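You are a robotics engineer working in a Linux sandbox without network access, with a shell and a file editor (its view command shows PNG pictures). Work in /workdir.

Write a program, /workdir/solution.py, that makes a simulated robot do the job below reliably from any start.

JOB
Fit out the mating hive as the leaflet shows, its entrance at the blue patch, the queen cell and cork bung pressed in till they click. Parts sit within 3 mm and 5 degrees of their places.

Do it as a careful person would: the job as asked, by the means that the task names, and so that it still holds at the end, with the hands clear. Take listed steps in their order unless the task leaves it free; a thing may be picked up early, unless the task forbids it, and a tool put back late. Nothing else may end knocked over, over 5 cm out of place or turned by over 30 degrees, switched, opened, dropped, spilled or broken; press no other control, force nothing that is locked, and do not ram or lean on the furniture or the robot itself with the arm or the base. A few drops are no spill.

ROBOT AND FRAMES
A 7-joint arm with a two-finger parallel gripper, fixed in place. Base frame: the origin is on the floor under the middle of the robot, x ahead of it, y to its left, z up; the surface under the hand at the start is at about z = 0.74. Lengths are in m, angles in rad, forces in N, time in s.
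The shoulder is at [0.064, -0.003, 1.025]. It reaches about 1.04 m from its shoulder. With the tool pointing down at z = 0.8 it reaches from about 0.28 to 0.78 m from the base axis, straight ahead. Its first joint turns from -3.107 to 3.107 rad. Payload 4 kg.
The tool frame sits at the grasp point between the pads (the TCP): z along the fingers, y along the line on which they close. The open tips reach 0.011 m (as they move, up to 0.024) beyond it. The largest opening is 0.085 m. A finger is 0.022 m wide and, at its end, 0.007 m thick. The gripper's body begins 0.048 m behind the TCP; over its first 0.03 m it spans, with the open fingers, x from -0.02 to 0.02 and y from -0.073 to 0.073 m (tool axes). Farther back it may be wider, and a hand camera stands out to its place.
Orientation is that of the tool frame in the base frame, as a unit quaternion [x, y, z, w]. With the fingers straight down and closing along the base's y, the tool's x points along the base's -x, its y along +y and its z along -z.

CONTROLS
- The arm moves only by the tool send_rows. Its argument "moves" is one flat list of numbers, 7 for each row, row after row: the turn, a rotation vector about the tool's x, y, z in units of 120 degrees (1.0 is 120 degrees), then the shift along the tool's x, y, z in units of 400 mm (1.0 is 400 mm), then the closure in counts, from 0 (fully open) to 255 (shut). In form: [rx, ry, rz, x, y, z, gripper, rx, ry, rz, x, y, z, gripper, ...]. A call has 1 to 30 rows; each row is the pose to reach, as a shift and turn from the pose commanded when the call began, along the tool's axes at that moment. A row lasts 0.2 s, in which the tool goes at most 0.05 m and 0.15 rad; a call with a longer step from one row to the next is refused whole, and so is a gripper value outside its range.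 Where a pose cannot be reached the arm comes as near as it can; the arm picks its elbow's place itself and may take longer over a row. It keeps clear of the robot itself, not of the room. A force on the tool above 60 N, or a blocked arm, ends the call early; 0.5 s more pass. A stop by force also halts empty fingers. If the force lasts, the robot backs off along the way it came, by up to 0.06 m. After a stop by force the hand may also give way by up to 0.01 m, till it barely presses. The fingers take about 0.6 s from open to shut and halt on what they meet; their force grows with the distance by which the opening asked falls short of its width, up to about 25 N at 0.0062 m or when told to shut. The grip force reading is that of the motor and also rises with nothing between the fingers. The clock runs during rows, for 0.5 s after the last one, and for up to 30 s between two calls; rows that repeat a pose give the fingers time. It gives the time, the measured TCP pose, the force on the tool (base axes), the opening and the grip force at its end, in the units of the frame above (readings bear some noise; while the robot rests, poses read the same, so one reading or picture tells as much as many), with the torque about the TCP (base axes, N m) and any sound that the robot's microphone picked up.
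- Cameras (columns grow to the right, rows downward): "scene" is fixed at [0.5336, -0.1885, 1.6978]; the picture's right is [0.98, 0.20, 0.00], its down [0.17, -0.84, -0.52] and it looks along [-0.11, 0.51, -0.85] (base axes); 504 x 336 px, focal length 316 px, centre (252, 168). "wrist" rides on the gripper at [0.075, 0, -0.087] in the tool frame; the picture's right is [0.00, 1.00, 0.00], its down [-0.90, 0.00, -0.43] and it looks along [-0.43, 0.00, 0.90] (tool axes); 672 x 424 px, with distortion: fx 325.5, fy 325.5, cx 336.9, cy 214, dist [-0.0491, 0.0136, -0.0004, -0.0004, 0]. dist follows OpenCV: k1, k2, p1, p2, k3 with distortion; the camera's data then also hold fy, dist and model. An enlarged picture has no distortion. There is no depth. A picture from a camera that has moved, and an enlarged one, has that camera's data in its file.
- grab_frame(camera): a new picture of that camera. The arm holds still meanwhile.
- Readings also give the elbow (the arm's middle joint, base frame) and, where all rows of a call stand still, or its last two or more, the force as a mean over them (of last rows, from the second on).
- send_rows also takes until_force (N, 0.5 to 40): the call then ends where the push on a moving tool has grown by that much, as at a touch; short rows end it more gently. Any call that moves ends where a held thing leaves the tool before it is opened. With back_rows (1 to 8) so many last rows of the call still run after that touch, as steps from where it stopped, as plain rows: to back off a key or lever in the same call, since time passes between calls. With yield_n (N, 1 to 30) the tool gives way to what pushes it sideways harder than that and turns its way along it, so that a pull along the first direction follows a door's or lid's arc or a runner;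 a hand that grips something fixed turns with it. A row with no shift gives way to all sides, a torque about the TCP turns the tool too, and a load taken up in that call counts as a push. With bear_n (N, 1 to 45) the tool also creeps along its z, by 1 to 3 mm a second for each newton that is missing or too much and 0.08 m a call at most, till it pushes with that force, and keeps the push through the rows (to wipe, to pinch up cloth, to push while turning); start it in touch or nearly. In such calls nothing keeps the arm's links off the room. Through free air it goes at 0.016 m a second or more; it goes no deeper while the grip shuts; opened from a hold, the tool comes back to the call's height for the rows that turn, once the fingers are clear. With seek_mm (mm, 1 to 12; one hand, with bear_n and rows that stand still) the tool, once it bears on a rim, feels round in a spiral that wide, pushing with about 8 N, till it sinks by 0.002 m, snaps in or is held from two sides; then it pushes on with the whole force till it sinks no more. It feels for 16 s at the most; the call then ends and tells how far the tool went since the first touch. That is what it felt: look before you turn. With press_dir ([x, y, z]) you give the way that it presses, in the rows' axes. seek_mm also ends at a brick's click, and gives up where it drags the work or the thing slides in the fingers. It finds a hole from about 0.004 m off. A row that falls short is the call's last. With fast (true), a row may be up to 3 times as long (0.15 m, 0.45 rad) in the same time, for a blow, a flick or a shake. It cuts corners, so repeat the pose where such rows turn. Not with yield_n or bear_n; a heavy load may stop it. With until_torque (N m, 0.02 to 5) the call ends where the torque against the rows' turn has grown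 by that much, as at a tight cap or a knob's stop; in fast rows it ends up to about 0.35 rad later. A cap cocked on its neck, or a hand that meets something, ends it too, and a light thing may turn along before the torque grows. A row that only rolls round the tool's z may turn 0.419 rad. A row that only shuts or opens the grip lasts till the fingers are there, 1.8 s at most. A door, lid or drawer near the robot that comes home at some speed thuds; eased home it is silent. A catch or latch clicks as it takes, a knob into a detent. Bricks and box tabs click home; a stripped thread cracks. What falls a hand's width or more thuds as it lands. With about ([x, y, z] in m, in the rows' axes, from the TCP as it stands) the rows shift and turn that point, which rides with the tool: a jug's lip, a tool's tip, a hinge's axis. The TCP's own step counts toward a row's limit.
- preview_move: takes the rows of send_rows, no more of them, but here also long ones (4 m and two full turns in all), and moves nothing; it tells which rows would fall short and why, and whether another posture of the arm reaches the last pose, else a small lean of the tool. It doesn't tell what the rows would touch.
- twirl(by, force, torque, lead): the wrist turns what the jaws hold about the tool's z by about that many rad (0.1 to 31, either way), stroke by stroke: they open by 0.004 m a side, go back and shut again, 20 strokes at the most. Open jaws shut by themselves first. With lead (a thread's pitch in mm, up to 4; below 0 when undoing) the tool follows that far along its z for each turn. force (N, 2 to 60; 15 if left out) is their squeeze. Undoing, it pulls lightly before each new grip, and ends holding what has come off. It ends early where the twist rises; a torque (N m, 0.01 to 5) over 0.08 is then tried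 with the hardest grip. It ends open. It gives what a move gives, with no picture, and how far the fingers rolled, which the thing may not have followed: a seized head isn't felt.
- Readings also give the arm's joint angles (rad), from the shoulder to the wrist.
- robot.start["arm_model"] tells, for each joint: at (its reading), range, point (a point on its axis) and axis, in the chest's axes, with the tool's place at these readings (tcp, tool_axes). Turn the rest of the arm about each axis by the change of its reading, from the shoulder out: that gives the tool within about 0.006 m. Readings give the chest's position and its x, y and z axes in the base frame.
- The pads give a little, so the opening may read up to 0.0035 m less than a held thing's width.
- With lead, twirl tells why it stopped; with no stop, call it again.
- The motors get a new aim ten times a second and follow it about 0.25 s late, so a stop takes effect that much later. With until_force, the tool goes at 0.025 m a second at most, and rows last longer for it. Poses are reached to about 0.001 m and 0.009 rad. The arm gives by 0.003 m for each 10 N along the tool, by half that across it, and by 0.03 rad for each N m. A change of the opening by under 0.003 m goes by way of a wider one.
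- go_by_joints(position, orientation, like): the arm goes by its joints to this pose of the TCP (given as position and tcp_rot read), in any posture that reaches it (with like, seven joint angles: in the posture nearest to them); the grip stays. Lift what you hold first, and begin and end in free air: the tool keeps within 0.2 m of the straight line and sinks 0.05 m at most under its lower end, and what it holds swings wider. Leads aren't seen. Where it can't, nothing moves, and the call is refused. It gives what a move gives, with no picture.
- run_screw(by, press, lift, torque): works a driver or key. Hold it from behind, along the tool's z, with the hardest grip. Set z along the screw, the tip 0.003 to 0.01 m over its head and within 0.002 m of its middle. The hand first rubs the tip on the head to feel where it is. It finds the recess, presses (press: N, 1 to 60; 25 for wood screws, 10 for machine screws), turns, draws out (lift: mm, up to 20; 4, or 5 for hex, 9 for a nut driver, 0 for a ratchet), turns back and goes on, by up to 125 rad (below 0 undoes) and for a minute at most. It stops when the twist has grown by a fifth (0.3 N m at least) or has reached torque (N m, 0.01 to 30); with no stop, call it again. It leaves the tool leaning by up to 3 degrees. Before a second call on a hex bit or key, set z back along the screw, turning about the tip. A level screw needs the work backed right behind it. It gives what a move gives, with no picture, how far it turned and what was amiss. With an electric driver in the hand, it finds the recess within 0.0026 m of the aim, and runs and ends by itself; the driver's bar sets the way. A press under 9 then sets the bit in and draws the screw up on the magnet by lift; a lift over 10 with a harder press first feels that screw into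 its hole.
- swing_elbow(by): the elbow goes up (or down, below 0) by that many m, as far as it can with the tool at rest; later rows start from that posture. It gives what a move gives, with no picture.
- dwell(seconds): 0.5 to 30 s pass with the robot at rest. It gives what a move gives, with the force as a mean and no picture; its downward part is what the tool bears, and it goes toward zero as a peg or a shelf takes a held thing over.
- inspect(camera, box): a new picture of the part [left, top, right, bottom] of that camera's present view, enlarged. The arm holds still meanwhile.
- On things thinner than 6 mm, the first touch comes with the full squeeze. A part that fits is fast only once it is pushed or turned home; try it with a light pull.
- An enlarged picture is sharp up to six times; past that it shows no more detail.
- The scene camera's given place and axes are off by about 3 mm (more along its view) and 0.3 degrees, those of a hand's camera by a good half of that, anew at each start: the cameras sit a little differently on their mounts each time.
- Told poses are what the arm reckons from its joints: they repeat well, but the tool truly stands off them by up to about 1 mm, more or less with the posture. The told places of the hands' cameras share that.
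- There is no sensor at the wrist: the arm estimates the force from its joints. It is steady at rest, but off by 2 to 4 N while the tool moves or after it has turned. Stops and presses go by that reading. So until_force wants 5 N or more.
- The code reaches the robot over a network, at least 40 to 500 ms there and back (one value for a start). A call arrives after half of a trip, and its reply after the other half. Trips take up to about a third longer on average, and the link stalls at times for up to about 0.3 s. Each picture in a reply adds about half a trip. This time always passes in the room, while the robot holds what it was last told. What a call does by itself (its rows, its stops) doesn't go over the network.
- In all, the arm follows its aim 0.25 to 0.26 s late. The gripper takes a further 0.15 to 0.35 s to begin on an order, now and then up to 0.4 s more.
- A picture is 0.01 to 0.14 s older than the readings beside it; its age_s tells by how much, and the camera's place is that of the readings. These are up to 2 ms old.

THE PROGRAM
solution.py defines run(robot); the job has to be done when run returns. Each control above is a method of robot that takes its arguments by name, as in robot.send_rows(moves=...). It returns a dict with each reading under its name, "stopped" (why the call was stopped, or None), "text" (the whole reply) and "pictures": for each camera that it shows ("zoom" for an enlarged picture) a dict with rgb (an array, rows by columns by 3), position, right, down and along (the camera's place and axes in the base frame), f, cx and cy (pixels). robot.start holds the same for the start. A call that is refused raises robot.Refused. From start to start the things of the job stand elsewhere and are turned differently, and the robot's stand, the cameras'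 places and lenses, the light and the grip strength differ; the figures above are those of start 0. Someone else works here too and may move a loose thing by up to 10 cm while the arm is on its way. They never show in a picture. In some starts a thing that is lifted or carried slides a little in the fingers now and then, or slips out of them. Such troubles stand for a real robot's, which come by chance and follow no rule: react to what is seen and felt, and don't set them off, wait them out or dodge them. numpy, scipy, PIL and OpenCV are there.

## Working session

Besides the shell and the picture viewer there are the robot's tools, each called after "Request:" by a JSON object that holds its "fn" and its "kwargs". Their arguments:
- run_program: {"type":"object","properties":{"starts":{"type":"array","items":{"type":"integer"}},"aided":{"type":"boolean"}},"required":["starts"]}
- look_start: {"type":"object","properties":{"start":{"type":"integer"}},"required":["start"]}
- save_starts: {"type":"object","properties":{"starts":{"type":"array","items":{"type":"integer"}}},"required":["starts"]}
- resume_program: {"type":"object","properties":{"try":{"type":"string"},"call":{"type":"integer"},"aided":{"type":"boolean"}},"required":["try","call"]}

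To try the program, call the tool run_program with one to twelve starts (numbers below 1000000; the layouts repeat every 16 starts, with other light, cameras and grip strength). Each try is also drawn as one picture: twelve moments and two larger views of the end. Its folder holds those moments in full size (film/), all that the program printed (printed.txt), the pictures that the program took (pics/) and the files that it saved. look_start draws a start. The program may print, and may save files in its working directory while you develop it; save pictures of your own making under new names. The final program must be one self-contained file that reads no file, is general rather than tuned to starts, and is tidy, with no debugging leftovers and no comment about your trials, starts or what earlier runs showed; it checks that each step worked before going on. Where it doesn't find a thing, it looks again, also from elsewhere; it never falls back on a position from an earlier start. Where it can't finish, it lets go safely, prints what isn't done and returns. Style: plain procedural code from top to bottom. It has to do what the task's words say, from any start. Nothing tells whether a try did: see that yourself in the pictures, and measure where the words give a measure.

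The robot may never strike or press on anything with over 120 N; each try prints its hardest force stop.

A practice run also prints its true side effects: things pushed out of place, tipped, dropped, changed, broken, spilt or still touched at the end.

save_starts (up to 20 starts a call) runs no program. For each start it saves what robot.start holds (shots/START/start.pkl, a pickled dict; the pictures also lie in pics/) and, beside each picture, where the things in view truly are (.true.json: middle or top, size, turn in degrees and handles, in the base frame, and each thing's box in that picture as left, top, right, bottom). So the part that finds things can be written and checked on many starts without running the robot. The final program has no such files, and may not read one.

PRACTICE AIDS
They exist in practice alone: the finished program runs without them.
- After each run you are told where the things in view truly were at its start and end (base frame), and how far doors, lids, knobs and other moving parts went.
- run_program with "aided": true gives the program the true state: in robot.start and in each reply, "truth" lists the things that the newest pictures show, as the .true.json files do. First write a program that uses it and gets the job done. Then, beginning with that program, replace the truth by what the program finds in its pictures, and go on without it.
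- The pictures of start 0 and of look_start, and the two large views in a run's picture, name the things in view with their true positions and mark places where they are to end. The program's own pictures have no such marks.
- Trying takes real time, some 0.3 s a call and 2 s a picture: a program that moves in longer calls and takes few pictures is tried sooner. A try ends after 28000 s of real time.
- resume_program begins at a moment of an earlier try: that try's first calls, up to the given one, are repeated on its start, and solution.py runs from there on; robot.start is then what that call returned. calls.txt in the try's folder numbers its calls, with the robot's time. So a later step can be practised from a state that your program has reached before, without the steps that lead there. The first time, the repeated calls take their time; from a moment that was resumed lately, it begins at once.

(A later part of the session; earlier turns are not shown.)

```bash
cd /workdir; cat dev/p2.py dev/p3.py
```

```text
# ---------------------------------------------------------------- pictures

MOUNT = shift(75, 0, -87) @ turn(y=-25.5) @ turn(z=90)


def view_of(picture):
    """A picture without distortion, with the pose that its camera is told to have."""
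    rgb, focal = np.ascontiguousarray(picture["rgb"]), picture["f"]
    centre = np.array([picture["cx"], picture["cy"]]) - 0.5
    if picture.get("dist") is not None:
        lens = np.array([[focal, 0, centre[0]], [0, focal, centre[1]], [0, 0, 1]])
        rgb = cv2.undistort(rgb, lens, np.array(picture["dist"], float))
    told = shift(*(np.array(picture["position"]) * 1000))
    told[:3, :3] = Rotation.from_matrix(np.array([picture["right"], picture["down"], picture["along"]]).T).as_matrix()
    smooth = cv2.GaussianBlur(rgb.astype(np.float32), (0, 0), 0.8)
    return {"rgb": smooth, "focal": focal, "centre": centre, "size": np.array(rgb.shape[1::-1]),
            "camera": told, "screens": []}


def project(view, points):
    local = apply(inverse(view["camera"]), points)
    depth = np.maximum(local[..., 2], 1.0)
    return local[..., :2] / depth[..., None] * view["focal"] + view["centre"], depth


def in_frame(view, pixels, border=4):
    return ((pixels > border) & (pixels < view["size"] - 1 - border)).all(-1)


def sample(image, pixels):
    pixels = pixels.astype(np.float32)
    return cv2.remap(image, pixels[..., 0], pixels[..., 1], cv2.INTER_LINEAR, borderMode=cv2.BORDER_REPLICATE)


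def snap(points=None, margin=12.0):
    """A picture from the hand, enlarged round the given points."""
    lens = dict(state["lens"], camera=state["tool"] @ state["mount"])
    size, half, middle = lens["size"], lens["size"] / 2, lens["size"] / 2
    if points is not None:
        pixels, depth = project(lens, points)
        spare = (margin * lens["focal"] / depth)[:, None]
        low, high = (pixels - spare).min(0).clip(0, size), (pixels + spare).max(0).clip(0, size)
        half = size / 2 * np.clip(((high - low) / size).max(), 0.22, 1.0)
        middle = np.clip((low + high) / 2, half, size - half)
    corners = [int(round(value)) for value in (*(middle - half), *(middle + half))]
    take_readings(state["robot"].dwell(seconds=0.5))
    view = view_of(state["robot"].inspect(camera="wrist", box=corners)["pictures"]["zoom"])
    state["tool"][:3, :3] = (view["camera"] @ inverse(MOUNT))[:3, :3]
    view["tool"] = state["tool"]
    view["camera"] = view["tool"] @ state["mount"]
    view["screens"] = [(hand_model(state["opening"])["fingers"], view["tool"], 1.0)]
    return view


def screens_for(name):
    return [(model_of(other), pose, -0.4) for other, pose in state["places"].items() if other != name]


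def visible_dots(name, pose, view, screens):
    """The points on a thing's edges that the view shows, and the edges' directions."""
    shape, eye = model_of(name), view["camera"][:3, 3]
    local_eye = apply(inverse(pose), eye)
    points, ways = shape["near dots" if view["focal"] > 2 * length(local_eye - shape["middle"]) else "dots"]
    for radius, z0, z1 in shape["barrels"]:
        if length(local_eye[:2]) > 2 * radius:
            spread = np.degrees(np.arccos(radius / length(local_eye[:2])))
            sides = [[(radius * cos(a), radius * sin(a), z) for z in (z0, z1)]
                     for a in (heading(local_eye) - spread, heading(local_eye) + spread)]
            more = dotted(sides, shape["spacing"])
            points, ways = np.concatenate([points, more[0]]), np.concatenate([ways, more[1]])
    points, ways = apply(pose, points), ways @ pose[:3, :3].T
    keep = in_frame(view, project(view, points)[0]) & (length(np.cross(ways, unit(points - eye))) > 0.1)
    points, ways = points[keep], ways[keep]
    keep = ~hidden(eye, points, [(shape, pose, -0.4)] + view["screens"] + screens)
    return points[keep], ways[keep]


def edge_profiles(view, points, ways, pivot, spread, reach):
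    """Look for edges across each model edge, and tell how the pose moves it."""
    pixels, depth = project(view, points)
    step = project(view, points + 0.1 * ways)[0] - pixels
    along = unit(step)
    across = along[:, ::-1] * (1, -1)
    rays = (pixels - view["centre"]) / view["focal"]
    pull = np.c_[across, -(across * rays).sum(1)] * (view["focal"] / depth)[:, None] @ view["camera"][:3, :3].T
    twist = np.cross(points - pivot[:3, 3], pull) * np.pi / 180
    slopes = np.c_[pull @ pivot[:3, :3], twist @ pivot[:3, :3]] * spread
    half = int(np.clip(reach * np.percentile(length(slopes), 90) + 6, 6, 90))
    offsets = np.arange(-half - 2, half + 3, dtype=float)
    lines = pixels[:, None] + across[:, None] * offsets[None, :, None]
    strip = sum(sample(view["rgb"], lines + along[:, None] * k) for k in (-3, -1.5, 0, 1.5, 3)) / 5
    rise = length(strip[:, 2:] - strip[:, :-2])
    left, here, right = rise[:, :-2], rise[:, 1:-1], rise[:, 2:]
    faint = 2.0 + 0.02 * strip[:, 2:-2].mean(2) + 1.2 * np.median(rise)
    strength = here ** 2 / (here ** 2 + faint ** 2) * ((here > left) & (here >= right)) * in_frame(view, lines[:, 2:-2], 2)
    exact = offsets[2:-2] + (0.5 * (left - right) / np.minimum(left - 2 * here + right, -1e-6)).clip(-0.5, 0.5)
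    return {"slopes": slopes, "strength": strength, "exact": exact, "half": half,
            "scale": np.median(length(pull)), "share": (length(step) * 10 / length(pull)).clip(0.3, 1)}


def pull_to_edges(profiles, moves, home, blurs, trust):
    """Let trial moves of a pose slide to the nearest edges; gives moves, scores and the best one's firmness."""
    for blur in blurs:
        tables = []
        for found in profiles:
            sigma = max(0.7, blur * found["scale"])
            weight = gaussian_filter1d(found["strength"], sigma, axis=1, mode="constant")
            target = gaussian_filter1d(found["strength"] * found["exact"], sigma, axis=1, mode="constant")
            tables.append((sigma, weight * sigma * 2.507, target / (weight + 1e-9)))
        for _ in range(3):
            firmness = np.tile(np.eye(6), (len(moves), 1, 1))
            drift = np.tile(home, (len(moves), 1))
            matched = np.zeros(len(moves))
            for found, (sigma, weight, target) in zip(profiles, tables):
                slopes, rows = found["slopes"], np.arange(len(found["slopes"]))
                columns = np.rint(moves @ slopes.T + found["half"]).astype(int).clip(0, 2 * found["half"])
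                near = weight[rows, columns]
                matched += near.clip(0, 1) @ found["share"]
                near = near / (near + 0.3) * found["share"] * trust / sigma ** 2
                firmness += (near @ (slopes[:, :, None] * slopes[:, None]).reshape(-1, 36)).reshape(-1, 6, 6)
                drift += (near * target[rows, columns]) @ slopes
            moves = np.linalg.solve(firmness, drift[..., None])[..., 0]
    best = np.argmax(matched * trust * 3 - 0.5 * ((moves - home) ** 2).sum(1))
    return moves[best], matched[best] / sum(found["share"].sum() for found in profiles), firmness[best]


def fit(name, pose, views, spread, pivot=None, screens=None):
    """Fit a thing's edges to the views.

    spread is how far the pose may be off: along and about the axes of the pivot.
    Gives the pose, the share of its edges that were found, and its firmness.
    """
    spread = np.maximum(np.array(spread, float), 1e-3)
    shape = model_of(name)
    pivot = shift(*apply(pose, shape["middle"])) if pivot is None else pivot
    screens = screens_for(name) if screens is None else screens
    trust = shape["spacing"] / 20
    widest = max(spread[:3].max(), np.radians(spread[3:].max()) * shape["size"] / 2)
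    starts = np.random.default_rng(0).normal(size=(80, 6)) * np.linspace(0, 1.6, 80)[:, None] ** 0.5
    total, support, firmness = np.zeros(6), 0.0, np.eye(6)
    for moves, reach, first_blur in ((starts, 3.0, 0.3 * widest), (0.15 * starts[::4], 0.6, 0.05 * widest),
                                     (starts[:1], 0.1, 0.0)):
        dots = [(view, *visible_dots(name, pose, view, screens)) for view in views]
        profiles = [edge_profiles(*seen, pivot, spread, reach) for seen in dots if len(seen[1]) > 5]
        if not profiles:
            return pose, 0.0, firmness
        blurs = [first_blur * 0.6 ** k for k in range(8) if first_blur * 0.6 ** k > 0.3] + [0.25]
        move, support, firmness = pull_to_edges(profiles, moves, -total, blurs, trust)
        total = total + move
        moved = pivot @ shift(*(move * spread)[:3]) @ turn(*(move * spread)[3:])
        pose, pivot = moved @ inverse(pivot) @ pose, moved
    return pose, support, firmness / np.outer(spread, spread)


def solve_mount(views, hive):
    """The camera's true place on the hand and the hive's pose, from views of the pads and the floor board."""
    on_hand = [dict(view, camera=MOUNT, screens=[]) for view in views]
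    pose, _, firmness = fit("pads", np.eye(4), on_hand, (2, 2, 3, 0.4, 0.4, 0.4), screens=[])
    sightings = [("pads", np.eye(4), inverse(MOUNT) @ pose, np.linalg.inv(firmness))]
    for view in views:
        pose, support, firmness = fit("floor", hive, [view], (5, 5, 5, 1, 1, 1))
        if support > 0.5:
            doubt = np.linalg.inv(firmness) + np.diag([0.25, 0.25, 0.3, 0.15, 0.15, 0.05]) ** 2
            sightings.append(("floor", view["tool"], inverse(view["camera"]) @ pose, doubt))

    def poses(values):
        return MOUNT @ shift(*values[:3]) @ turn(*values[3:6]), shift(*values[6:9]) @ turn(z=values[9])

    def misfit(values):
        mount, floor = poses(values)
        errors = [values[:6] / (2, 2, 3, 0.15, 0.15, 0.15)]
        for name, tool, seen, doubt in sightings:
            middle = shift(*MODELS[name]["middle"])
            found, wanted = tool @ mount @ seen @ middle, floor @ middle if name == "floor" else middle
            error = np.r_[found[:3, 3] - wanted[:3, 3], rotation_of(found @ inverse(wanted))]
            errors.append(np.linalg.solve(np.linalg.cholesky(doubt), error))
        return np.concatenate(errors)

    first = np.r_[np.zeros(6), hive[:3, 3], heading(hive[:3, 0])]
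    return poses(least_squares(misfit, first, loss="soft_l1", f_scale=2).x)


# ---------------------------------------------------------------- moving the arm

SHOULDER = np.array([60.0, 0.0, 1025.0])
UPPER_ARM, FOREARM, HAND = 421.0, 314.5, 309.5


def take_readings(reply):
    tool = shift(*(np.array(reply["position"]) * 1000))
    tool[:3, :3] = Rotation.from_quat(reply["tcp_rot"]).as_matrix()
    state.update(tool=tool, opening=reply["opening"] * 1000, joints=reply["joint angles"],
                 force=np.array(reply["wrist_force"]), reply=reply)
    if any(line.startswith("heard") and ("snap" in line or "click" in line) for line in reply["text"].splitlines()):
        state["clicked"] = True


def posture(pose):
    """Joint angles for a pose with the elbow up, or None out of reach."""
    wrist = pose[:3, 3] - HAND * pose[:3, 2] - SHOULDER
    span = length(wrist)
    if not 250 < span < 726 or length(wrist[:2]) < 150:
        return None
    rise = 90 - angle_between(wrist, UP)
    shoulder = 90 - rise - np.degrees(np.arccos((UPPER_ARM ** 2 + span ** 2 - FOREARM ** 2) / (2 * UPPER_ARM * span)))
    elbow = np.degrees(np.arccos((span ** 2 - UPPER_ARM ** 2 - FOREARM ** 2) / (2 * UPPER_ARM * FOREARM)))
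    local = turn(y=-shoulder - elbow) @ turn(z=-heading(wrist)) @ pose
    bend = angle_between(local[:3, 2], UP)
    if bend > 113:
        return None
    return np.array([heading(wrist), shoulder, 0, elbow, -heading(local[:3, 2]), bend,
                     wrap(heading(pose[:3, 0]) - heading(wrist))])


def polar(pose):
    """A pose as bearing, radius, height, roll, and lean across and along the radius."""
    spoke = pose[:3, 3] - SHOULDER
    local = turn(z=-heading(spoke)) @ pose
    lean = unit(np.cross(-UP, local[:3, 2])) * angle_between(-UP, local[:3, 2])
    roll = heading((turn(*-lean) @ local)[:3, 0])
    return np.array([heading(spoke), length(spoke[:2]), pose[2, 3], roll, lean[0], lean[1]])


def from_polar(values):
    bearing, radius, height, roll, lean_x, lean_y = values
    return (shift(*SHOULDER[:2]) @ turn(z=bearing) @ shift(radius, 0, height)
            @ turn(lean_x, lean_y) @ turn(z=roll) @ DOWN)


def send(poses, **options):
    """Send the tool through the poses.  Gives why it stopped early, or None."""
    for first in range(0, len(poses), 30):
        batch, moves = poses[first:first + 30], []
        for pose in batch:
            step = inverse(state["aim"]) @ pose
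            moves += [*(rotation_of(step) / 120), *(step[:3, 3] / 400), state["closure"]]
        take_readings(state["robot"].send_rows(moves=[float(value) for value in moves], **options))
        if state["reply"]["stopped"]:
            line = [blend(a, b, share) for a, b in zip([state["aim"]] + batch, batch) for share in np.linspace(0, 1, 60)]
            nearest = min(line, key=lambda pose: pose_gap(pose, state["tool"]))
            state["aim"] = nearest if pose_gap(nearest, state["tool"]) < 3 else state["tool"]
            return state["reply"]["stopped"]
        state["aim"] = batch[-1]
    return None


def pose_gap(a, b):
    """How far apart two poses are; a degree counts as 2 mm."""
    return float(np.hypot(length(a[:3, 3] - b[:3, 3]), 2 * length(rotation_of(inverse(a) @ b))))


def paced(path, stride):
    """Rows along a path that start and end gently."""
    cost = np.cumsum([0] + [max(length(a[:3, 3] - b[:3, 3]) / stride, length(rotation_of(inverse(a) @ b)) / 7.5, 1e-6)
                            for a, b in zip(path, path[1:])])
    count = 1
    while True:
        speeds = np.minimum(np.minimum(np.arange(count) + 1, count - np.arange(count)) / 3, 1)
        if speeds.sum() >= cost[-1]:
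            break
        count += 1
    marks = np.interp(np.cumsum(speeds) / speeds.sum() * cost[-1], cost, np.arange(len(path)))
    legs = np.minimum(marks.astype(int), len(path) - 2)
    return [blend(path[leg], path[leg + 1], mark - leg) for leg, mark in zip(legs, marks)]


def move(pose, stride=25.0, rest=0, **options):
    """Go straight to a pose."""
    return send(paced([state["aim"], pose], stride) + [pose] * rest, **options)


def feel(pose, force=7.0, stride=4.0):
    """Go slowly toward a pose till something pushes back."""
    count = int(np.ceil(pose_gap(state["aim"], pose) / stride + 1e-6))
    return send([blend(state["aim"], pose, (k + 1) / count) for k in range(count)], until_force=force)


def grip(opening):
    state["closure"] = float(np.clip(255 * (1 - opening / 85), 0, 255))
    send([state["aim"]] * 2)


def moving_skin():
    """Points on the hand and on what it holds, in the tool's frame."""
    skin = hand_model(max(state["opening"], 85 * (1 - state["closure"] / 255)))["skin"][::3]
    if state["held"]:
        name, in_hand = state["held"]
        skin = np.concatenate([skin, apply(in_hand, skin_of(name))])
    return skin


def route(goal):
    """A free path to the goal: up, round the robot, and down."""
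    start, end, skin = polar(state["aim"]), polar(goal), moving_skin()
    roll = np.degrees(state["joints"][6])
    start[3] = roll + wrap(start[3] - roll)
    if abs(start[3] + wrap(end[3] - start[3])) < 195:
        end[3] = start[3] + wrap(end[3] - start[3])
    for margin in (15, 8, 3):
        for lift in (0, 20, 45, 70, 100, 140, 190, 250):
            for radius in (900, 600, 500, 420):
                corners = np.array([start, start, start, end, end, end])
                corners[1:5, 2] = max(start[2], end[2]) + lift
                corners[2:4, 1] = corners[2:4, 1].clip(None, radius)
                for k in (1, 4):
                    while posture(from_polar(corners[k])) is None and corners[k, 2] > corners[0 if k == 1 else 5, 2]:
                        corners[k, 2] -= 10
                path, free = [state["aim"]], True
                for leg, (a, b) in enumerate(zip(corners, corners[1:])):
                    count = int(np.ceil((np.abs(b - a) / (2.5, 20, 20, 6, 5, 5)).max()))
                    for k in range(count if free else 0):
                        path.append(from_polar(a + (b - a) * (k + 1) / count))
                        if leg in (1, 2, 3) and (posture(path[-1]) is None
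                                                 or clearance(apply(path[-1], skin), enough=margin) < margin):
                            free = False
                            break
                if free:
                    return path + [goal]
    return None


def go_by_joints(pose):
    """Let the arm find a fresh posture with the elbow up."""
    like = np.radians(posture(pose)).clip(-2.9, 2.9)
    try:
        take_readings(state["robot"].go_by_joints(
            position=(pose[:3, 3] / 1000).tolist(), like=like.tolist(),
            orientation=Rotation.from_matrix(pose[:3, :3]).as_quat().tolist()))
    except state["robot"].Refused:
        return False
    state["aim"] = state["tool"] if state["reply"]["stopped"] else pose
    return not state["reply"]["stopped"]


def travel(goal, opening=None):
    """Go to a pose through free air, and tell whether the tool got there."""
    if opening is not None:
        state["closure"] = 255 * (1 - opening / 85)
    for _ in range(3):
        path = [state["aim"], goal] if pose_gap(state["aim"], goal) < 12 else route(goal)
        if path is None:
            return False
        if send(paced(path, 30.0 if state["held"] else 45.0) + [goal] * 2):
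            return False
        if abs(np.degrees(state["joints"][2])) > 25 and abs(np.degrees(state["joints"][6])) < 135:
            take_readings(state["robot"].swing_elbow(by=0.4))
            dbg('  elbow', np.degrees(state["joints"]).round(), brief(inverse(goal) @ state["tool"]))
        if pose_gap(state["tool"], goal) < 2:
            return True
        state["aim"] = state["tool"]
    return False


def viewpoint(target, distance, direction=UP, aim=10.0):
    """A tool pose from which the camera sees the target from about the given direction."""
    inward = unit(np.r_[SHOULDER[:2] - target[:2], 0])
    roll_now, choices = polar(state["aim"])[3], []
    for slant in (0, 0.15, -0.15, 0.3, -0.3, 0.5, 0.8):
        ray = -unit(unit(direction) + slant * inward)
        lean = turn(*(unit(np.cross(-UP, ray)) * angle_between(-UP, ray)))
        for roll in range(-120, 121, 15):
            camera = shift(*(target - distance * ray)) @ lean @ turn(z=heading(-inward) + roll - 90) @ DOWN @ turn(x=-aim)
            pose = camera @ inverse(state["mount"])
            if posture(pose) is not None:
                choices.append((200 * abs(slant) + 0.1 * abs(roll - roll_now) + angle_between(pose[:3, 2], -UP), pose))
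    for _, pose in sorted(choices, key=lambda choice: choice[0]):
        if clearance(apply(pose, hand_model(85)["skin"][::3])) > 20:
            return pose
    return None
```

```bash
cd /workdir; cat dev/p4.py
```

```text
# ---------------------------------------------------------------- finding things

SURE = 0.45


def coloured(name, rgb):
    """Which pixels have the thing's colour."""
    hue, saturation, value = np.moveaxis(cv2.cvtColor(rgb / 255, cv2.COLOR_RGB2HSV), -1, 0)
    (h0, h1), (s0, s1), (v0, v1) = COLOURS[kind_of(name)]
    return ((((hue - h0) % 360 <= h1 - h0) | (saturation < 0.07)) & (saturation >= s0) & (saturation <= s1)
            & (value >= v0) & (value <= v1 + 0.01))


def colour_share(name, pose, views):
    """How much of a thing has its colour in the views, and the most of it that one view shows."""
    points, hits, most = apply(pose, model_of(name)["filling"]), [], 0.0
    for view in views:
        pixels = project(view, points)[0]
        shown = in_frame(view, pixels)
        shown[shown] = ~hidden(view["camera"][:3, 3], points[shown], view["screens"] + screens_for(name))
        if shown.any():
            hits += list(coloured(name, sample(view["rgb"], pixels[None, shown]))[0])
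            most = max(most, shown.mean())
    return float(np.mean(hits)) if hits else 0.0, most


def window_of(view, step, height):
    """The grid cells of a level plane that a view covers, as the first and the one past the last."""
    eye = view["camera"][:3, 3]
    rays = np.c_[(rectangle(0, 1, 0, 1, 0)[:, :2] * view["size"] - view["centre"]) / view["focal"], np.ones(4)]
    rays = rays @ view["camera"][:3, :3].T
    ground = eye[:2] + (rays[:, :2] / np.maximum(-rays[:, 2:], 0.05)).clip(-1.1, 1.1) * max(eye[2] - height, 50)
    return np.floor(ground.min(0) / step).astype(int) - 2, np.ceil(ground.max(0) / step).astype(int) + 2


def plan_of(view, step, height, first, last):
    """The view laid flat on a level grid: its colours, what it sees, and its edges in eight directions and in any."""
    to_camera = inverse(view["camera"]) @ shift(*(first * step), height) @ np.diag([step, step, 1, 1])
    lens = np.array([[view["focal"], 0, view["centre"][0]], [0, view["focal"], view["centre"][1]], [0, 0, 1]])

    def flat(image):
        return cv2.warpPerspective(image, lens @ to_camera[:3, [0, 1, 3]], (last - first).tolist(),
                                   flags=cv2.INTER_LINEAR | cv2.WARP_INVERSE_MAP, borderMode=cv2.BORDER_REPLICATE)

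    blind = np.pad(np.zeros(view["size"][::-1] - 6, np.uint8), 3, constant_values=1)
    for screen, pose, _ in view["screens"]:
        for piece in screen["solids"]:
            corners = project(view, apply(pose, piece["corners"]))[0].clip(-9999, 9999)
            cv2.fillConvexPoly(blind, cv2.convexHull(corners.astype(np.int32)), 1)
    seen = flat(blind) == 0
    shrink = step * view["focal"] / max(view["camera"][2, 3] - height, 50)
    rgb = flat(cv2.GaussianBlur(view["rgb"], (0, 0), 0.3 * shrink))
    dx, dy = (cv2.Scharr(np.log(rgb + 25), -1, *order, scale=1 / 16) for order in ((1, 0), (0, 1)))
    even, odd = (dy * dy - dx * dx).sum(2), -2 * (dx * dy).sum(2)
    power = np.hypot(even, odd) + 1e-9
    strength = 100 * power / (power + 0.01) * seen
    matches = [((even * float(cos(45 * k)) + odd * float(sin(45 * k))) / power * 4 - 2.4).clip(0, 1) for k in range(8)] + [1]
    return rgb, seen, np.array([cv2.dilate((strength * match).astype(np.uint8), np.ones((2, 2))) for match in matches]) * seen


def mosaic(name, views, step, height, first, last):
    """The mean of the views' plans, from 0 to 100: nine maps of edges and one of the thing's colour."""
    total, count = np.full((10, *(last - first)[::-1]), 15, np.uint16), np.full((last - first)[::-1], 0.4, np.float32)
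    for view in views:
        low, high = window_of(view, step, height)
        low, high = np.maximum(low, first), np.minimum(high, last)
        if (high > low).all():
            rgb, seen, edges = plan_of(view, step, height, low, high)
            here = (..., *(slice(a, b) for a, b in zip((low - first)[::-1], (high - first)[::-1])))
            total[:9][here] += edges
            total[9][here] += (coloured(name, rgb) & seen) * np.uint16(100)
            count[here] += seen
    return np.array([(layer / count).astype(np.uint8) for layer in total])


def guesses(name, rest, views, near, reach, count):
    """The likeliest poses of a thing within reach of a point, given how it rests: its tilt and height."""
    shape = model_of(name)
    rest = shift(*-apply(rest, shape["middle"])[:2]) @ rest
    points, ways = apply(rest, shape["dots"][0]), shape["dots"][1] @ rest[:3, :3].T
    keep = (abs(ways[:, 2]) < 0.95) & ~hidden(apply(rest, shape["middle"]) + 400 * UP, points, [(shape, rest, -0.4)])
    if name in ("body", "tub"):
        keep &= points[:, 2] > points[:, 2].max() - 2
    chosen = np.flatnonzero(keep)[np.linspace(0, keep.sum() - 1, min(keep.sum(), 60)).astype(int)]
    points, ways, filling = points[chosen], ways[chosen], apply(rest, shape["filling"][:30])
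    top, radius = points[:, 2].max(), length(np.r_[points, filling][:, :2]).max()
    step = 1.5 if radius < 30 else 2.0 if radius < 100 else 4.0 if radius < 200 else 6.0
    levels = np.round(top - 3 * step * np.round((top - points[:, 2]) / (3 * step)))
    depths = [min(levels[levels > z - 2], default=levels.max()) for z in filling[:, 2]]
    halo = circle(radius + 16, 0, count=24 if name == "cell" else 0)
    first, last = ((near[:2] - reach) // step).astype(int), ((near[:2] + reach) // step).astype(int) + 2
    border = int((radius + 16) / step) + 2
    maps = {z: mosaic(name, views, step, z, first - border, last + border) for z in set(levels)}
    columns, rows = last - first
    best, best_yaw, glow = np.zeros((3, rows, columns), np.float32)
    for x, y, _ in np.rint(halo / step).astype(int) + border:
        glow += maps[levels.min()][9, y:y + rows, x:x + columns]
    for yaw in np.linspace(0, 360, 4 * int(radius / step * 0.8 + 1), endpoint=False):
        edges, tint = np.zeros((2, rows, columns), np.uint16)
        sectors = np.rint((np.degrees(np.arctan2(ways[:, 1], ways[:, 0])) + yaw) / 22.5).astype(int) % 8
        sectors[abs(ways[:, 2]) > 0.3] = 8
        for (x, y, _), z, sector in zip(np.ceil(apply(turn(z=yaw), points) / step).astype(int) + border, levels, sectors):
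            edges += maps[z][sector, y:y + rows, x:x + columns]
        for (x, y, _), z in zip(np.rint(apply(turn(z=yaw), filling) / step).astype(int) + border, depths):
            tint += maps[z][9, y:y + rows, x:x + columns]
        score = edges * (tint - glow)
        best_yaw[score > best] = yaw
        np.maximum(best, score, out=best)
    found = []
    for _ in range(count):
        row, column = np.unravel_index(best.argmax(), best.shape)
        found.append((best[row, column] / (1e4 * len(points) * len(filling)),
                      shift(*(step * (first + (column, row)))) @ turn(z=best_yaw[row, column]) @ rest))
        cv2.circle(best, (int(column), int(row)), 6, 0, -1)
    return found


def weigh(name, pose, views, spread, pivot=None):
    """Fit a thing in the views that show it best.  Gives a score from 0 to 1, and the pose."""
    merits = [colour_share(name, pose, [view])[1] * view["focal"] / length(view["camera"][:3, 3] - middle_of(name, pose))
              for view in views]
    views = [views[k] for k in np.argsort(merits)[-3:] if merits[k] > 0.3 * max(merits)]
    pose, support, _ = fit(name, pose, views, spread, pivot)
    share, shown = colour_share(name, pose, views)
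    return support * min(1.0, share / (0.4 if name == "cell" else 0.65)) * min(1.0, shown / 0.3), pose


def on_table(point):
    """How far a point lies inside the part of the table that is known to bear things."""
    return -(state["table"] @ np.r_[point[:2], 1]).max()


def search(name, rests, views, near, reach):
    """Poses of a thing in the views with their scores, the likeliest first."""
    size, lean = model_of(name)["size"], 2.0 if name == "excluder" else 0.3
    slack, found = 2.5 + size / 100, []
    spread = (slack, slack, 0.5, lean, lean, np.degrees(2 * slack / size))
    rough = [guesses(name, rest, views, near, reach, 5) for rest in rests]
    for likeness, pose in [guess for group in rough for guess in group if guess[0] > 0.6 * group[0][0]]:
        middle = shift(*(middle_of(name, pose) if name == "floor" else pose[:3, 3]))
        trials = [middle @ turn(z=yaw) @ inverse(middle) @ pose for yaw in ((0, 180) if name in ONE_WAY_ROUND else (0,))]
        score, pose = best_first(weigh(name, trial, views, spread) for trial in trials)[0]
        if all(length(middle_of(name, pose) - middle_of(name, place)) > 15 for twin, place in state["places"].items()
               if twin != name and kind_of(twin) == kind_of(name)):
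            found.append((likeness * score * (1.0 if on_table(middle_of(name, pose)) > -60 else 0.6), score, pose))
    return [(score, pose) for _, score, pose in best_first(found)]


def relocate(name, pose, view, reach):
    """Where a view shows a thing that was at a pose and may have been moved since, with a score."""
    lean = 2.0 if name == "excluder" else 0.6
    found = [weigh(name, pose, [view], (3, 3, 1, lean, lean, 3))]
    if found[0][0] < 0.8:
        found += [(score - 0.08, place) for score, place in search(name, [pose], [view], middle_of(name, pose), reach)
                  if length(middle_of(name, place) - middle_of(name, found[0][1])) > 3]
    return best_first(found)[0]


def best_first(items):
    return sorted(items, key=lambda item: -item[0])


def rests_of(name):
    """The ways in which a thing may rest on the table or in its holder."""
    attitudes = [turn(y=tilt) for tilt in ((0, 90, 180) if name in ROUND else (0,))]
    holder = {"gate": 5, "cell": 3, "combs": 8, "frame": 8, "excluder": 8}.get(kind_of(name))
    rests = [resting(name, attitude, TABLE) for attitude in attitudes if name in ROUND or not holder]
    return rests + ([shift(z=TABLE + holder)] if holder else [])


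def look_over(point, distance, direction=UP):
    pose = viewpoint(point, distance, direction)
    return pose is not None and travel(pose, 85)


def confirm(name, rests, candidates):
    """Look closely at the candidates till one of them proves to be the thing, and note its place."""
    tried = []
    for _, pose in candidates:
        middle = middle_of(name, pose)
        if len(tried) == 4 or any(length(middle - other) < 15 for other in tried):
            continue
        tried.append(middle)
        side = pose[:3, 1] * np.sign(pose[:3, 1] @ (SHOULDER - middle)) if name == "gate" else 0
        if look_over(middle, 260 + model_of(name)["size"] / 3, UP + 0.45 * side):
            found = best_first(search(name, rests, [snap(corners_of(name, pose), 25)], middle, 20))
            dbg('confirm', name, [(round(s, 2), brief(p)) for s, p in found[:2]])
            if found and found[0][0] > SURE:
                state["places"][name] = found[0][1]
                return True
    return False


def hunt(name, near, reach):
    """Search for a thing round a point, from more and more places."""
    state["places"].pop(name, None)
    views, rests = [], rests_of(name)
    for k, offset in enumerate([np.zeros(3), *circle(0.7 * reach, 0, count=6)[[0, 2, 4, 1, 3, 5]]]):
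        if look_over(np.r_[near[:2], TABLE] + offset, 420):
            views.append(snap())
            if k % 2 == 0 and confirm(name, rests, search(name, rests, views, near, reach)):
                return True
    return False


def find_floor():
    """Sweep the camera round the robot till it sees the floor board, and gauge the camera on it."""
    bearing = polar(state["aim"])[0]
    for swing in (0, -35, 35, -70, 70, -105, 105):
        spot = from_polar((np.clip(bearing + swing, -150, 150), 480, TABLE, 0, 0, 0))[:3, 3]
        if look_over(spot, 520):
            rests = [shift(z=TABLE + FLOOR_HEIGHT)]
            candidates = [found for found in search("floor", rests, [snap()], spot, 450) if found[0] > 0.3]
            if confirm("floor", rests, candidates[:2]):
                return True
    return False


def find_leaflet(views=()):
    """Find the leaflet behind the hive by its blank margin in the scene picture; views from the hand refine that."""
    view, places = view_of(state["robot"].grab_frame(camera="scene")["pictures"]["scene"]), state["places"]
    rims = [apply(SHEET, np.concatenate([np.linspace(a, b, 12)[1:-1] for a, b in outline(centred(210 + more, 148.5 + more, 0))]))
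            for more in (-9, 12)]
    spots = np.array([(x, y, -FLOOR_HEIGHT) for x in range(-250, 301, 7) for y in range(150, 451, 7)])
    found = []
    for yaw in range(-45, 46, 3):
        inner, outer = (np.log(20 + sample(view["rgb"], project(view, apply(places["floor"], points))[0]))
                        for points in (apply(turn(z=yaw), rim) + spots[:, None] for rim in rims))
        paper = np.median(inner, axis=1, keepdims=True)
        scores = (length(outer - paper).clip(0, 0.4) - length(inner - paper).clip(0, 0.4)).mean(1) / 0.4
        if "leaflet" in places:
            scores += 0.1 * (length(apply(places["floor"], spots) - places["leaflet"][:3, 3]) < 30)
        found += [(scores[k], places["floor"] @ shift(*spots[k]) @ turn(z=yaw)) for k in np.argsort(scores)[-8:]]
    found = best_first(found)[:8]
    dbg('leaflet', round(float(found[0][0]), 2), brief(inverse(places["floor"]) @ found[0][1]))
    if "leaflet" not in places or length(found[0][1][:3, 3] - places["leaflet"][:3, 3]) >= 30:
        places["leaflet"] = max((fit("leaflet", pose, [view, *views], (10, 10, 0.5, 0.1, 0.1, 2)) for _, pose in found),
                                key=lambda result: result[1])[0]
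        dbg('LEAFLET', brief(inverse(places["floor"]) @ places["leaflet"]))


def survey():
    """Look over the whole table and note where everything is."""
    middle = state["places"]["floor"][:3, 3] * (1, 1, 0) + TABLE * UP
    around = shift(*middle) @ turn(z=heading(middle - SHOULDER) - 90)
    views = [snap(corners_of("pads", state["tool"]), 3), snap(corners_of("floor", state["places"]["floor"]))]
    for x, y in ((130, -150), (430, -130), (300, 80), (-220, 150), (-480, 130), (-430, -130), (-130, -150)):
        if look_over(apply(around, (x, y, 0)), 470):
            views.append(snap())
    state["mount"], state["places"]["floor"] = solve_mount(views, state["places"]["floor"])
    dbg('mount', brief(inverse(MOUNT) @ state["mount"]), brief(state["places"]["floor"]))
    views = [dict(view, camera=view["tool"] @ state["mount"]) for view in views[2:]]
    find_leaflet(views)
    for name in ("body", "roof", "crown", "combs", "tub", "fondant", "gate", "grille", "bung", "cell", "block"):
        if name == "bung":
            state["table"] = ConvexHull(np.concatenate(
                [corners_of(thing, pose)[:, :2] for thing, pose in state["places"].items() if thing != "robot"])).equations
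        if name == "block" and "cell" in state["places"] and corners_of("cell", state["places"]["cell"])[:, 2].min() > TABLE + 2:
            continue
        candidates = search(name, rests_of(name), views, middle, 650)
        if not confirm(name, rests_of(name), candidates[:1 if name == "block" else None]) and name != "block":
            hunt(name, middle, 600)
    if "combs" in state["places"]:
        combs = state["places"].pop("combs")
        for name, place in RACK.items():
            state["places"][name], state["places"]["rack of " + name] = combs @ place, combs @ shift(*place[:3, 3])
    if "gate" in state["places"]:
        state["places"]["stand"] = state["places"]["gate"]
```

```bash
cd /workdir; cat dev/p5.py
```

```text
# ---------------------------------------------------------------- choosing a grasp

# For each part: what it sits on, its place there, and how high above that place it first meets its guides.
SEATS = {"grille": ("floor", shift(-35, 0, -6), 7), "body": ("floor", shift(), 11),
         "gate": ("body", shift(-35, -71.4, 0), 25), "excluder": ("body", shift(57.8), 97),
         "tub": ("body", shift(91.3), 100), "fondant": ("tub", shift(z=3), 97),
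         **{f"frame {k + 1}": ("body", shift(33 * k - 99, 0, 18), 12) for k in range(5)},
         "crown": ("body", shift(z=94), 7), "cell": ("crown", shift(-49.5, 0, -12), 24),
         "bung": ("crown", shift(91, 0, 6), 6), "roof": ("crown", shift(z=-2), 28)}
ONE_WAY_ROUND = ("floor", "combs", "body", "crown")
ROUND = ("bung", "cell")
# Where a part is pinched: a frame along whose y the fingers close, the width between them, half the breadth of the
# faces that they press, and how far down and up these faces the pads may go.
ACROSS = turn(z=90)
PINCHES = {"grille": [(shift(), 8, 20, 5.5, None)], "gate": [(ACROSS, 44, 3.3, 31, 20)],
           "excluder": [(ACROSS, 4, 54, 74, 22)], "tub": [(ACROSS, 50, 53, 79, 20)],
           "fondant": [(ACROSS, 36, 45, 66, 20)], "frame": [(ACROSS, 18, 61, 68, None)],
           "crown": [(shift(10) @ ACROSS, 20, 20, 13.5, None)], "roof": [(shift(), 20, 20, 43.5, None)],
           "bung": [(shift(), 34, 17, 7.5, 18.5)],
           "cell": [(shift(), 24, 12, 25.3, 36.7), (shift(), 24, 16, 25.3, 36.7), (shift(), 14, 14, None, 23),
                    (shift(z=19) @ turn(x=90), 38, 12, -9, None), (shift(z=19) @ turn(x=-90), 38, 12, -9, None)]}
AMPLE = 2.0


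def pinch(spot, tilt, width, cost=0.0):
    """A grasp in a part's frame, with the middle of the finger tips at the spot."""
    return {"pose": spot @ DOWN @ turn(y=tilt) @ shift(z=-tip_reach(width)), "width": width, "cost": cost}


def grasps_for(name):
    tilts = [side * tilt for tilt in (8, 16, 24, 32, 40, 48, 56, 75, 90, 105, 124, 132, 140, 160) for side in (1, -1)] + [0, 180]
    if name == "body":
        spots = [(x, y, 0, 12, abs(x) / 5) for x in (0, -33, 30, -66, -90, 90) for y in (-62, 62)]
        spots += [(x, y, 90, 11, 12 + abs(y) / 4) for x in (-124.5, 124.5) for y in (0, -25, 25)]
        return [pinch(shift(x, y, 70 + 11 * abs(sin(tilt))) @ turn(z=yaw + flip), tilt, width, cost)
                for x, y, yaw, width, cost in spots for flip in (0, 180) for tilt in tilts if abs(tilt) <= 40]
    grasps = []
    for rank, (site, width, half, low, high) in enumerate(PINCHES[kind_of(name)]):
        for tilt in [tilt for tilt in tilts if (low if abs(tilt) <= 90 else high)]:
            aside = np.sign(tilt) * min(half - 1.2 - 11 * abs(cos(tilt)), (20 - half) * sin(tilt) ** 2)
            height = low + 11 * abs(sin(tilt)) if abs(tilt) <= 90 else high - 11 * abs(sin(tilt))
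            grasps += [pinch(site @ turn(z=flip) @ shift(aside, 0, height), tilt, width, 12 * rank)
                       for flip in ((0, 180) if name in ONE_WAY_ROUND else (0,))]
    return grasps


def spins_of(name):
    """The turns that leave a part as it is."""
    return [turn(z=yaw) for yaw in range(0, 360, 360 if name in ONE_WAY_ROUND else 10 if name in ROUND else 180)]


def seat_of(name):
    base, place, _ = SEATS[name]
    return state["places"][base] @ place


def hand_room(tool, opening, name, enough=6.0):
    """How much room the hand has at a pose and on its way straight down to it."""
    skin = apply(tool, hand_model(opening)["skin"])
    if skin[:, 2].min() < TABLE - 1 or skin[hand_model(opening)["skin"][:, 2] < -10, 2].min() < TABLE + 6:
        return -9.0
    return clearance(np.concatenate([skin, skin + 12 * UP, skin[::3] + 60 * UP]), (name,), enough)


def strain(tool, rise):
    """How awkward a pose and the one above it are for the arm; endless out of reach."""
    lean = angle_between(tool[:3, 2], -UP)
    joints = posture(tool) if lean < 62 else None
    if joints is None or posture(shift(z=rise) @ tool) is None:
        return np.inf
    return (0.6 * lean + 0.02 * abs(joints[6]) + 0.2 * max(0.0, abs(joints[6]) - 140)
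            + 0.3 * max(0.0, 40 - joints[3]) + 0.3 * max(0.0, joints[5] - 100))


def taking_cost(name, tool, width):
    """What it costs to get the fingers round a part, how wide they should open, and the room that they have."""
    room, spare = max((min(hand_room(tool, width + spare, name), spare / 2), spare) for spare in (14, 9, 5, 3))
    cost = 0.7 * (6 - room) ** 2 + 60 * max(0.0, AMPLE - room) if room > 0.3 else np.inf
    return cost, {"opening": min(85, width + spare), "room": room}


def putting_cost(name, tool, width):
    """What it costs to let a part go, and how far above its place that must be for the fingers to fit."""
    for height in range(34 if name in ("tub", "fondant") else 12 if kind_of(name) == "frame" else 1):
        if hand_room(shift(z=height) @ tool, width + 4, name, 1.0) > 0.4:
            return 3.0 * height, {"height": height}
    return np.inf, {}


def cheapest(name, grasp, poses, rise, cost_at, limit):
    """The best of a part's poses for a grasp: its cost, the pose, and the details that cost_at gives."""
    best = limit, None, None
    for effort, k in sorted((strain(pose @ grasp["pose"], rise), k) for k, pose in enumerate(poses)):
        if effort >= best[0]:
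            break
        cost, detail = cost_at(name, poses[k] @ grasp["pose"], grasp["width"])
        cost += sum(60 for failed in state["failures"] if pose_gap(failed, poses[k] @ grasp["pose"]) < 25)
        if effort + cost < best[0]:
            best = effort + cost, poses[k], detail
    return best


def plan_move(name, targets, rise):
    """The best way to take a part from where it is to one of the targets, or None."""
    pose, best = state["places"][name], {"cost": 1000}
    if name in ROUND and abs(pose[2, 2]) < 0.9:
        pose = pose @ turn(z=heading(pose[2, :2]))
    sources = [pose @ spin for spin in spins_of(name)]
    for grasp in sorted(grasps_for(name), key=lambda grasp: grasp["cost"] + 30 * (pose @ grasp["pose"])[2, 2]):
        limit = best["cost"] - grasp["cost"]
        if min(strain(target @ grasp["pose"], rise) for target in targets) >= limit:
            continue
        taking, source, at_source = cheapest(name, grasp, sources, 45, taking_cost, limit)
        putting, target, at_target = cheapest(name, grasp, targets, rise, putting_cost, limit - taking)
        if target is not None:
            best = dict(grasp, cost=grasp["cost"] + taking + putting, name=name, source=source, target=target,
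                        **at_source, **at_target)
    return best if "target" in best else None


def bench_poses(name, attitudes):
    """Poses of a part on the freest patches of the table; a lying part lies across the arm's reach."""
    spots = [from_polar((bearing, radius, TABLE + 8, 0, 0, 0))[:3, 3]
             for bearing in np.arange(-150, 150, 2.5) for radius in range(360, 661, 25)]
    radius = model_of(name)["size"] / 2
    rooms = [(min(clearance([spot], enough=radius + 90), 1.5 * on_table(spot)), spot) for spot in spots if on_table(spot) > 30]
    chosen = []
    for _, spot in best_first((room - 0.05 * abs(length(spot - SHOULDER) - 580), spot) for room, spot in rooms):
        if len(chosen) < 2 and all(length(spot - other) > 100 for other in chosen):
            chosen.append(spot)
    poses = [shift(*spot[:2]) @ turn(z=yaw) @ resting(name, attitude, TABLE)
             for spot in chosen for yaw in range(0, 360, 20) for attitude in attitudes]
    return [pose for pose in poses if clearance(apply(pose, skin_of(name)), (name,)) > 8
            and -0.5 < pose[:2, 2] @ unit((pose[:3, 3] - SHOULDER)[:2]) < 0.2]


def plan_aside(name, attitudes=None):
    """A move to a free patch of the table."""
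    targets = bench_poses(name, attitudes or [state["places"][name]])
    return plan_move(name, targets, 45) if targets else None


def ample(plan):
    return plan is not None and plan["room"] >= AMPLE


def plan_onward(name):
    """A move into the part's seat or, failing that, to a pose from which it gets there more easily."""
    plans = [plan_move(name, [seat_of(name) @ spin for spin in spins_of(name)], SEATS[name][2] + 30)]
    plans[0] = plans[0] and dict(plans[0], seated=True)
    upward = state["places"][name][2, 2]
    for attitudes, useful in (([np.eye(4)], name != "gate" and upward > -0.7), ([turn(y=90), turn(y=-90)], upward < -0.5),
                              (None, upward < 0.7)):
        if useful and not ample(plans[-1]):
            plans.append(plan_aside(name, attitudes))
    return plans[-1] if ample(plans[-1]) else next((plan for plan in plans if plan), None)


def plan_if(name, changes):
    """The move that a part would get if other things stood elsewhere, or nowhere (None)."""
    places = state["places"]
    state["places"] = {other: pose for other, pose in {**places, **changes}.items() if pose is not None}
    plan = plan_onward(name)
    state["places"] = places
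    return plan


def plan_for(name):
    """The next move toward seating a part.  That may be to put a thing aside that is in the way."""
    places = state["places"]
    if name == "body":
        for small in ROUND:
            built = {other: None for other in list(SEATS)[:list(SEATS).index(small)]}
            built.update(body=seat_of("body"), crown=seat_of("body") @ SEATS["crown"][1])
            if small in places and small not in state["set aside"] and not ample(plan_if(small, built)):
                aside = plan_aside(small)
                if ample(aside):
                    return aside
    plan = plan_onward(name)
    others = [other for other in SEATS if other in places and other not in (name, *RACK, "gate", *state["done"], *state["set aside"])]
    for other in sorted(others, key=lambda other: model_of(other)["size"]) if not ample(plan) else ():
        if length(apply(places[other], skin_of(other)) - middle_of(name, places[name])).min() < 200:
            aside = plan_aside(other) if ample(plan_if(name, {other: None})) else None
            if ample(aside) or aside and not plan:
                return aside
    return plan
```

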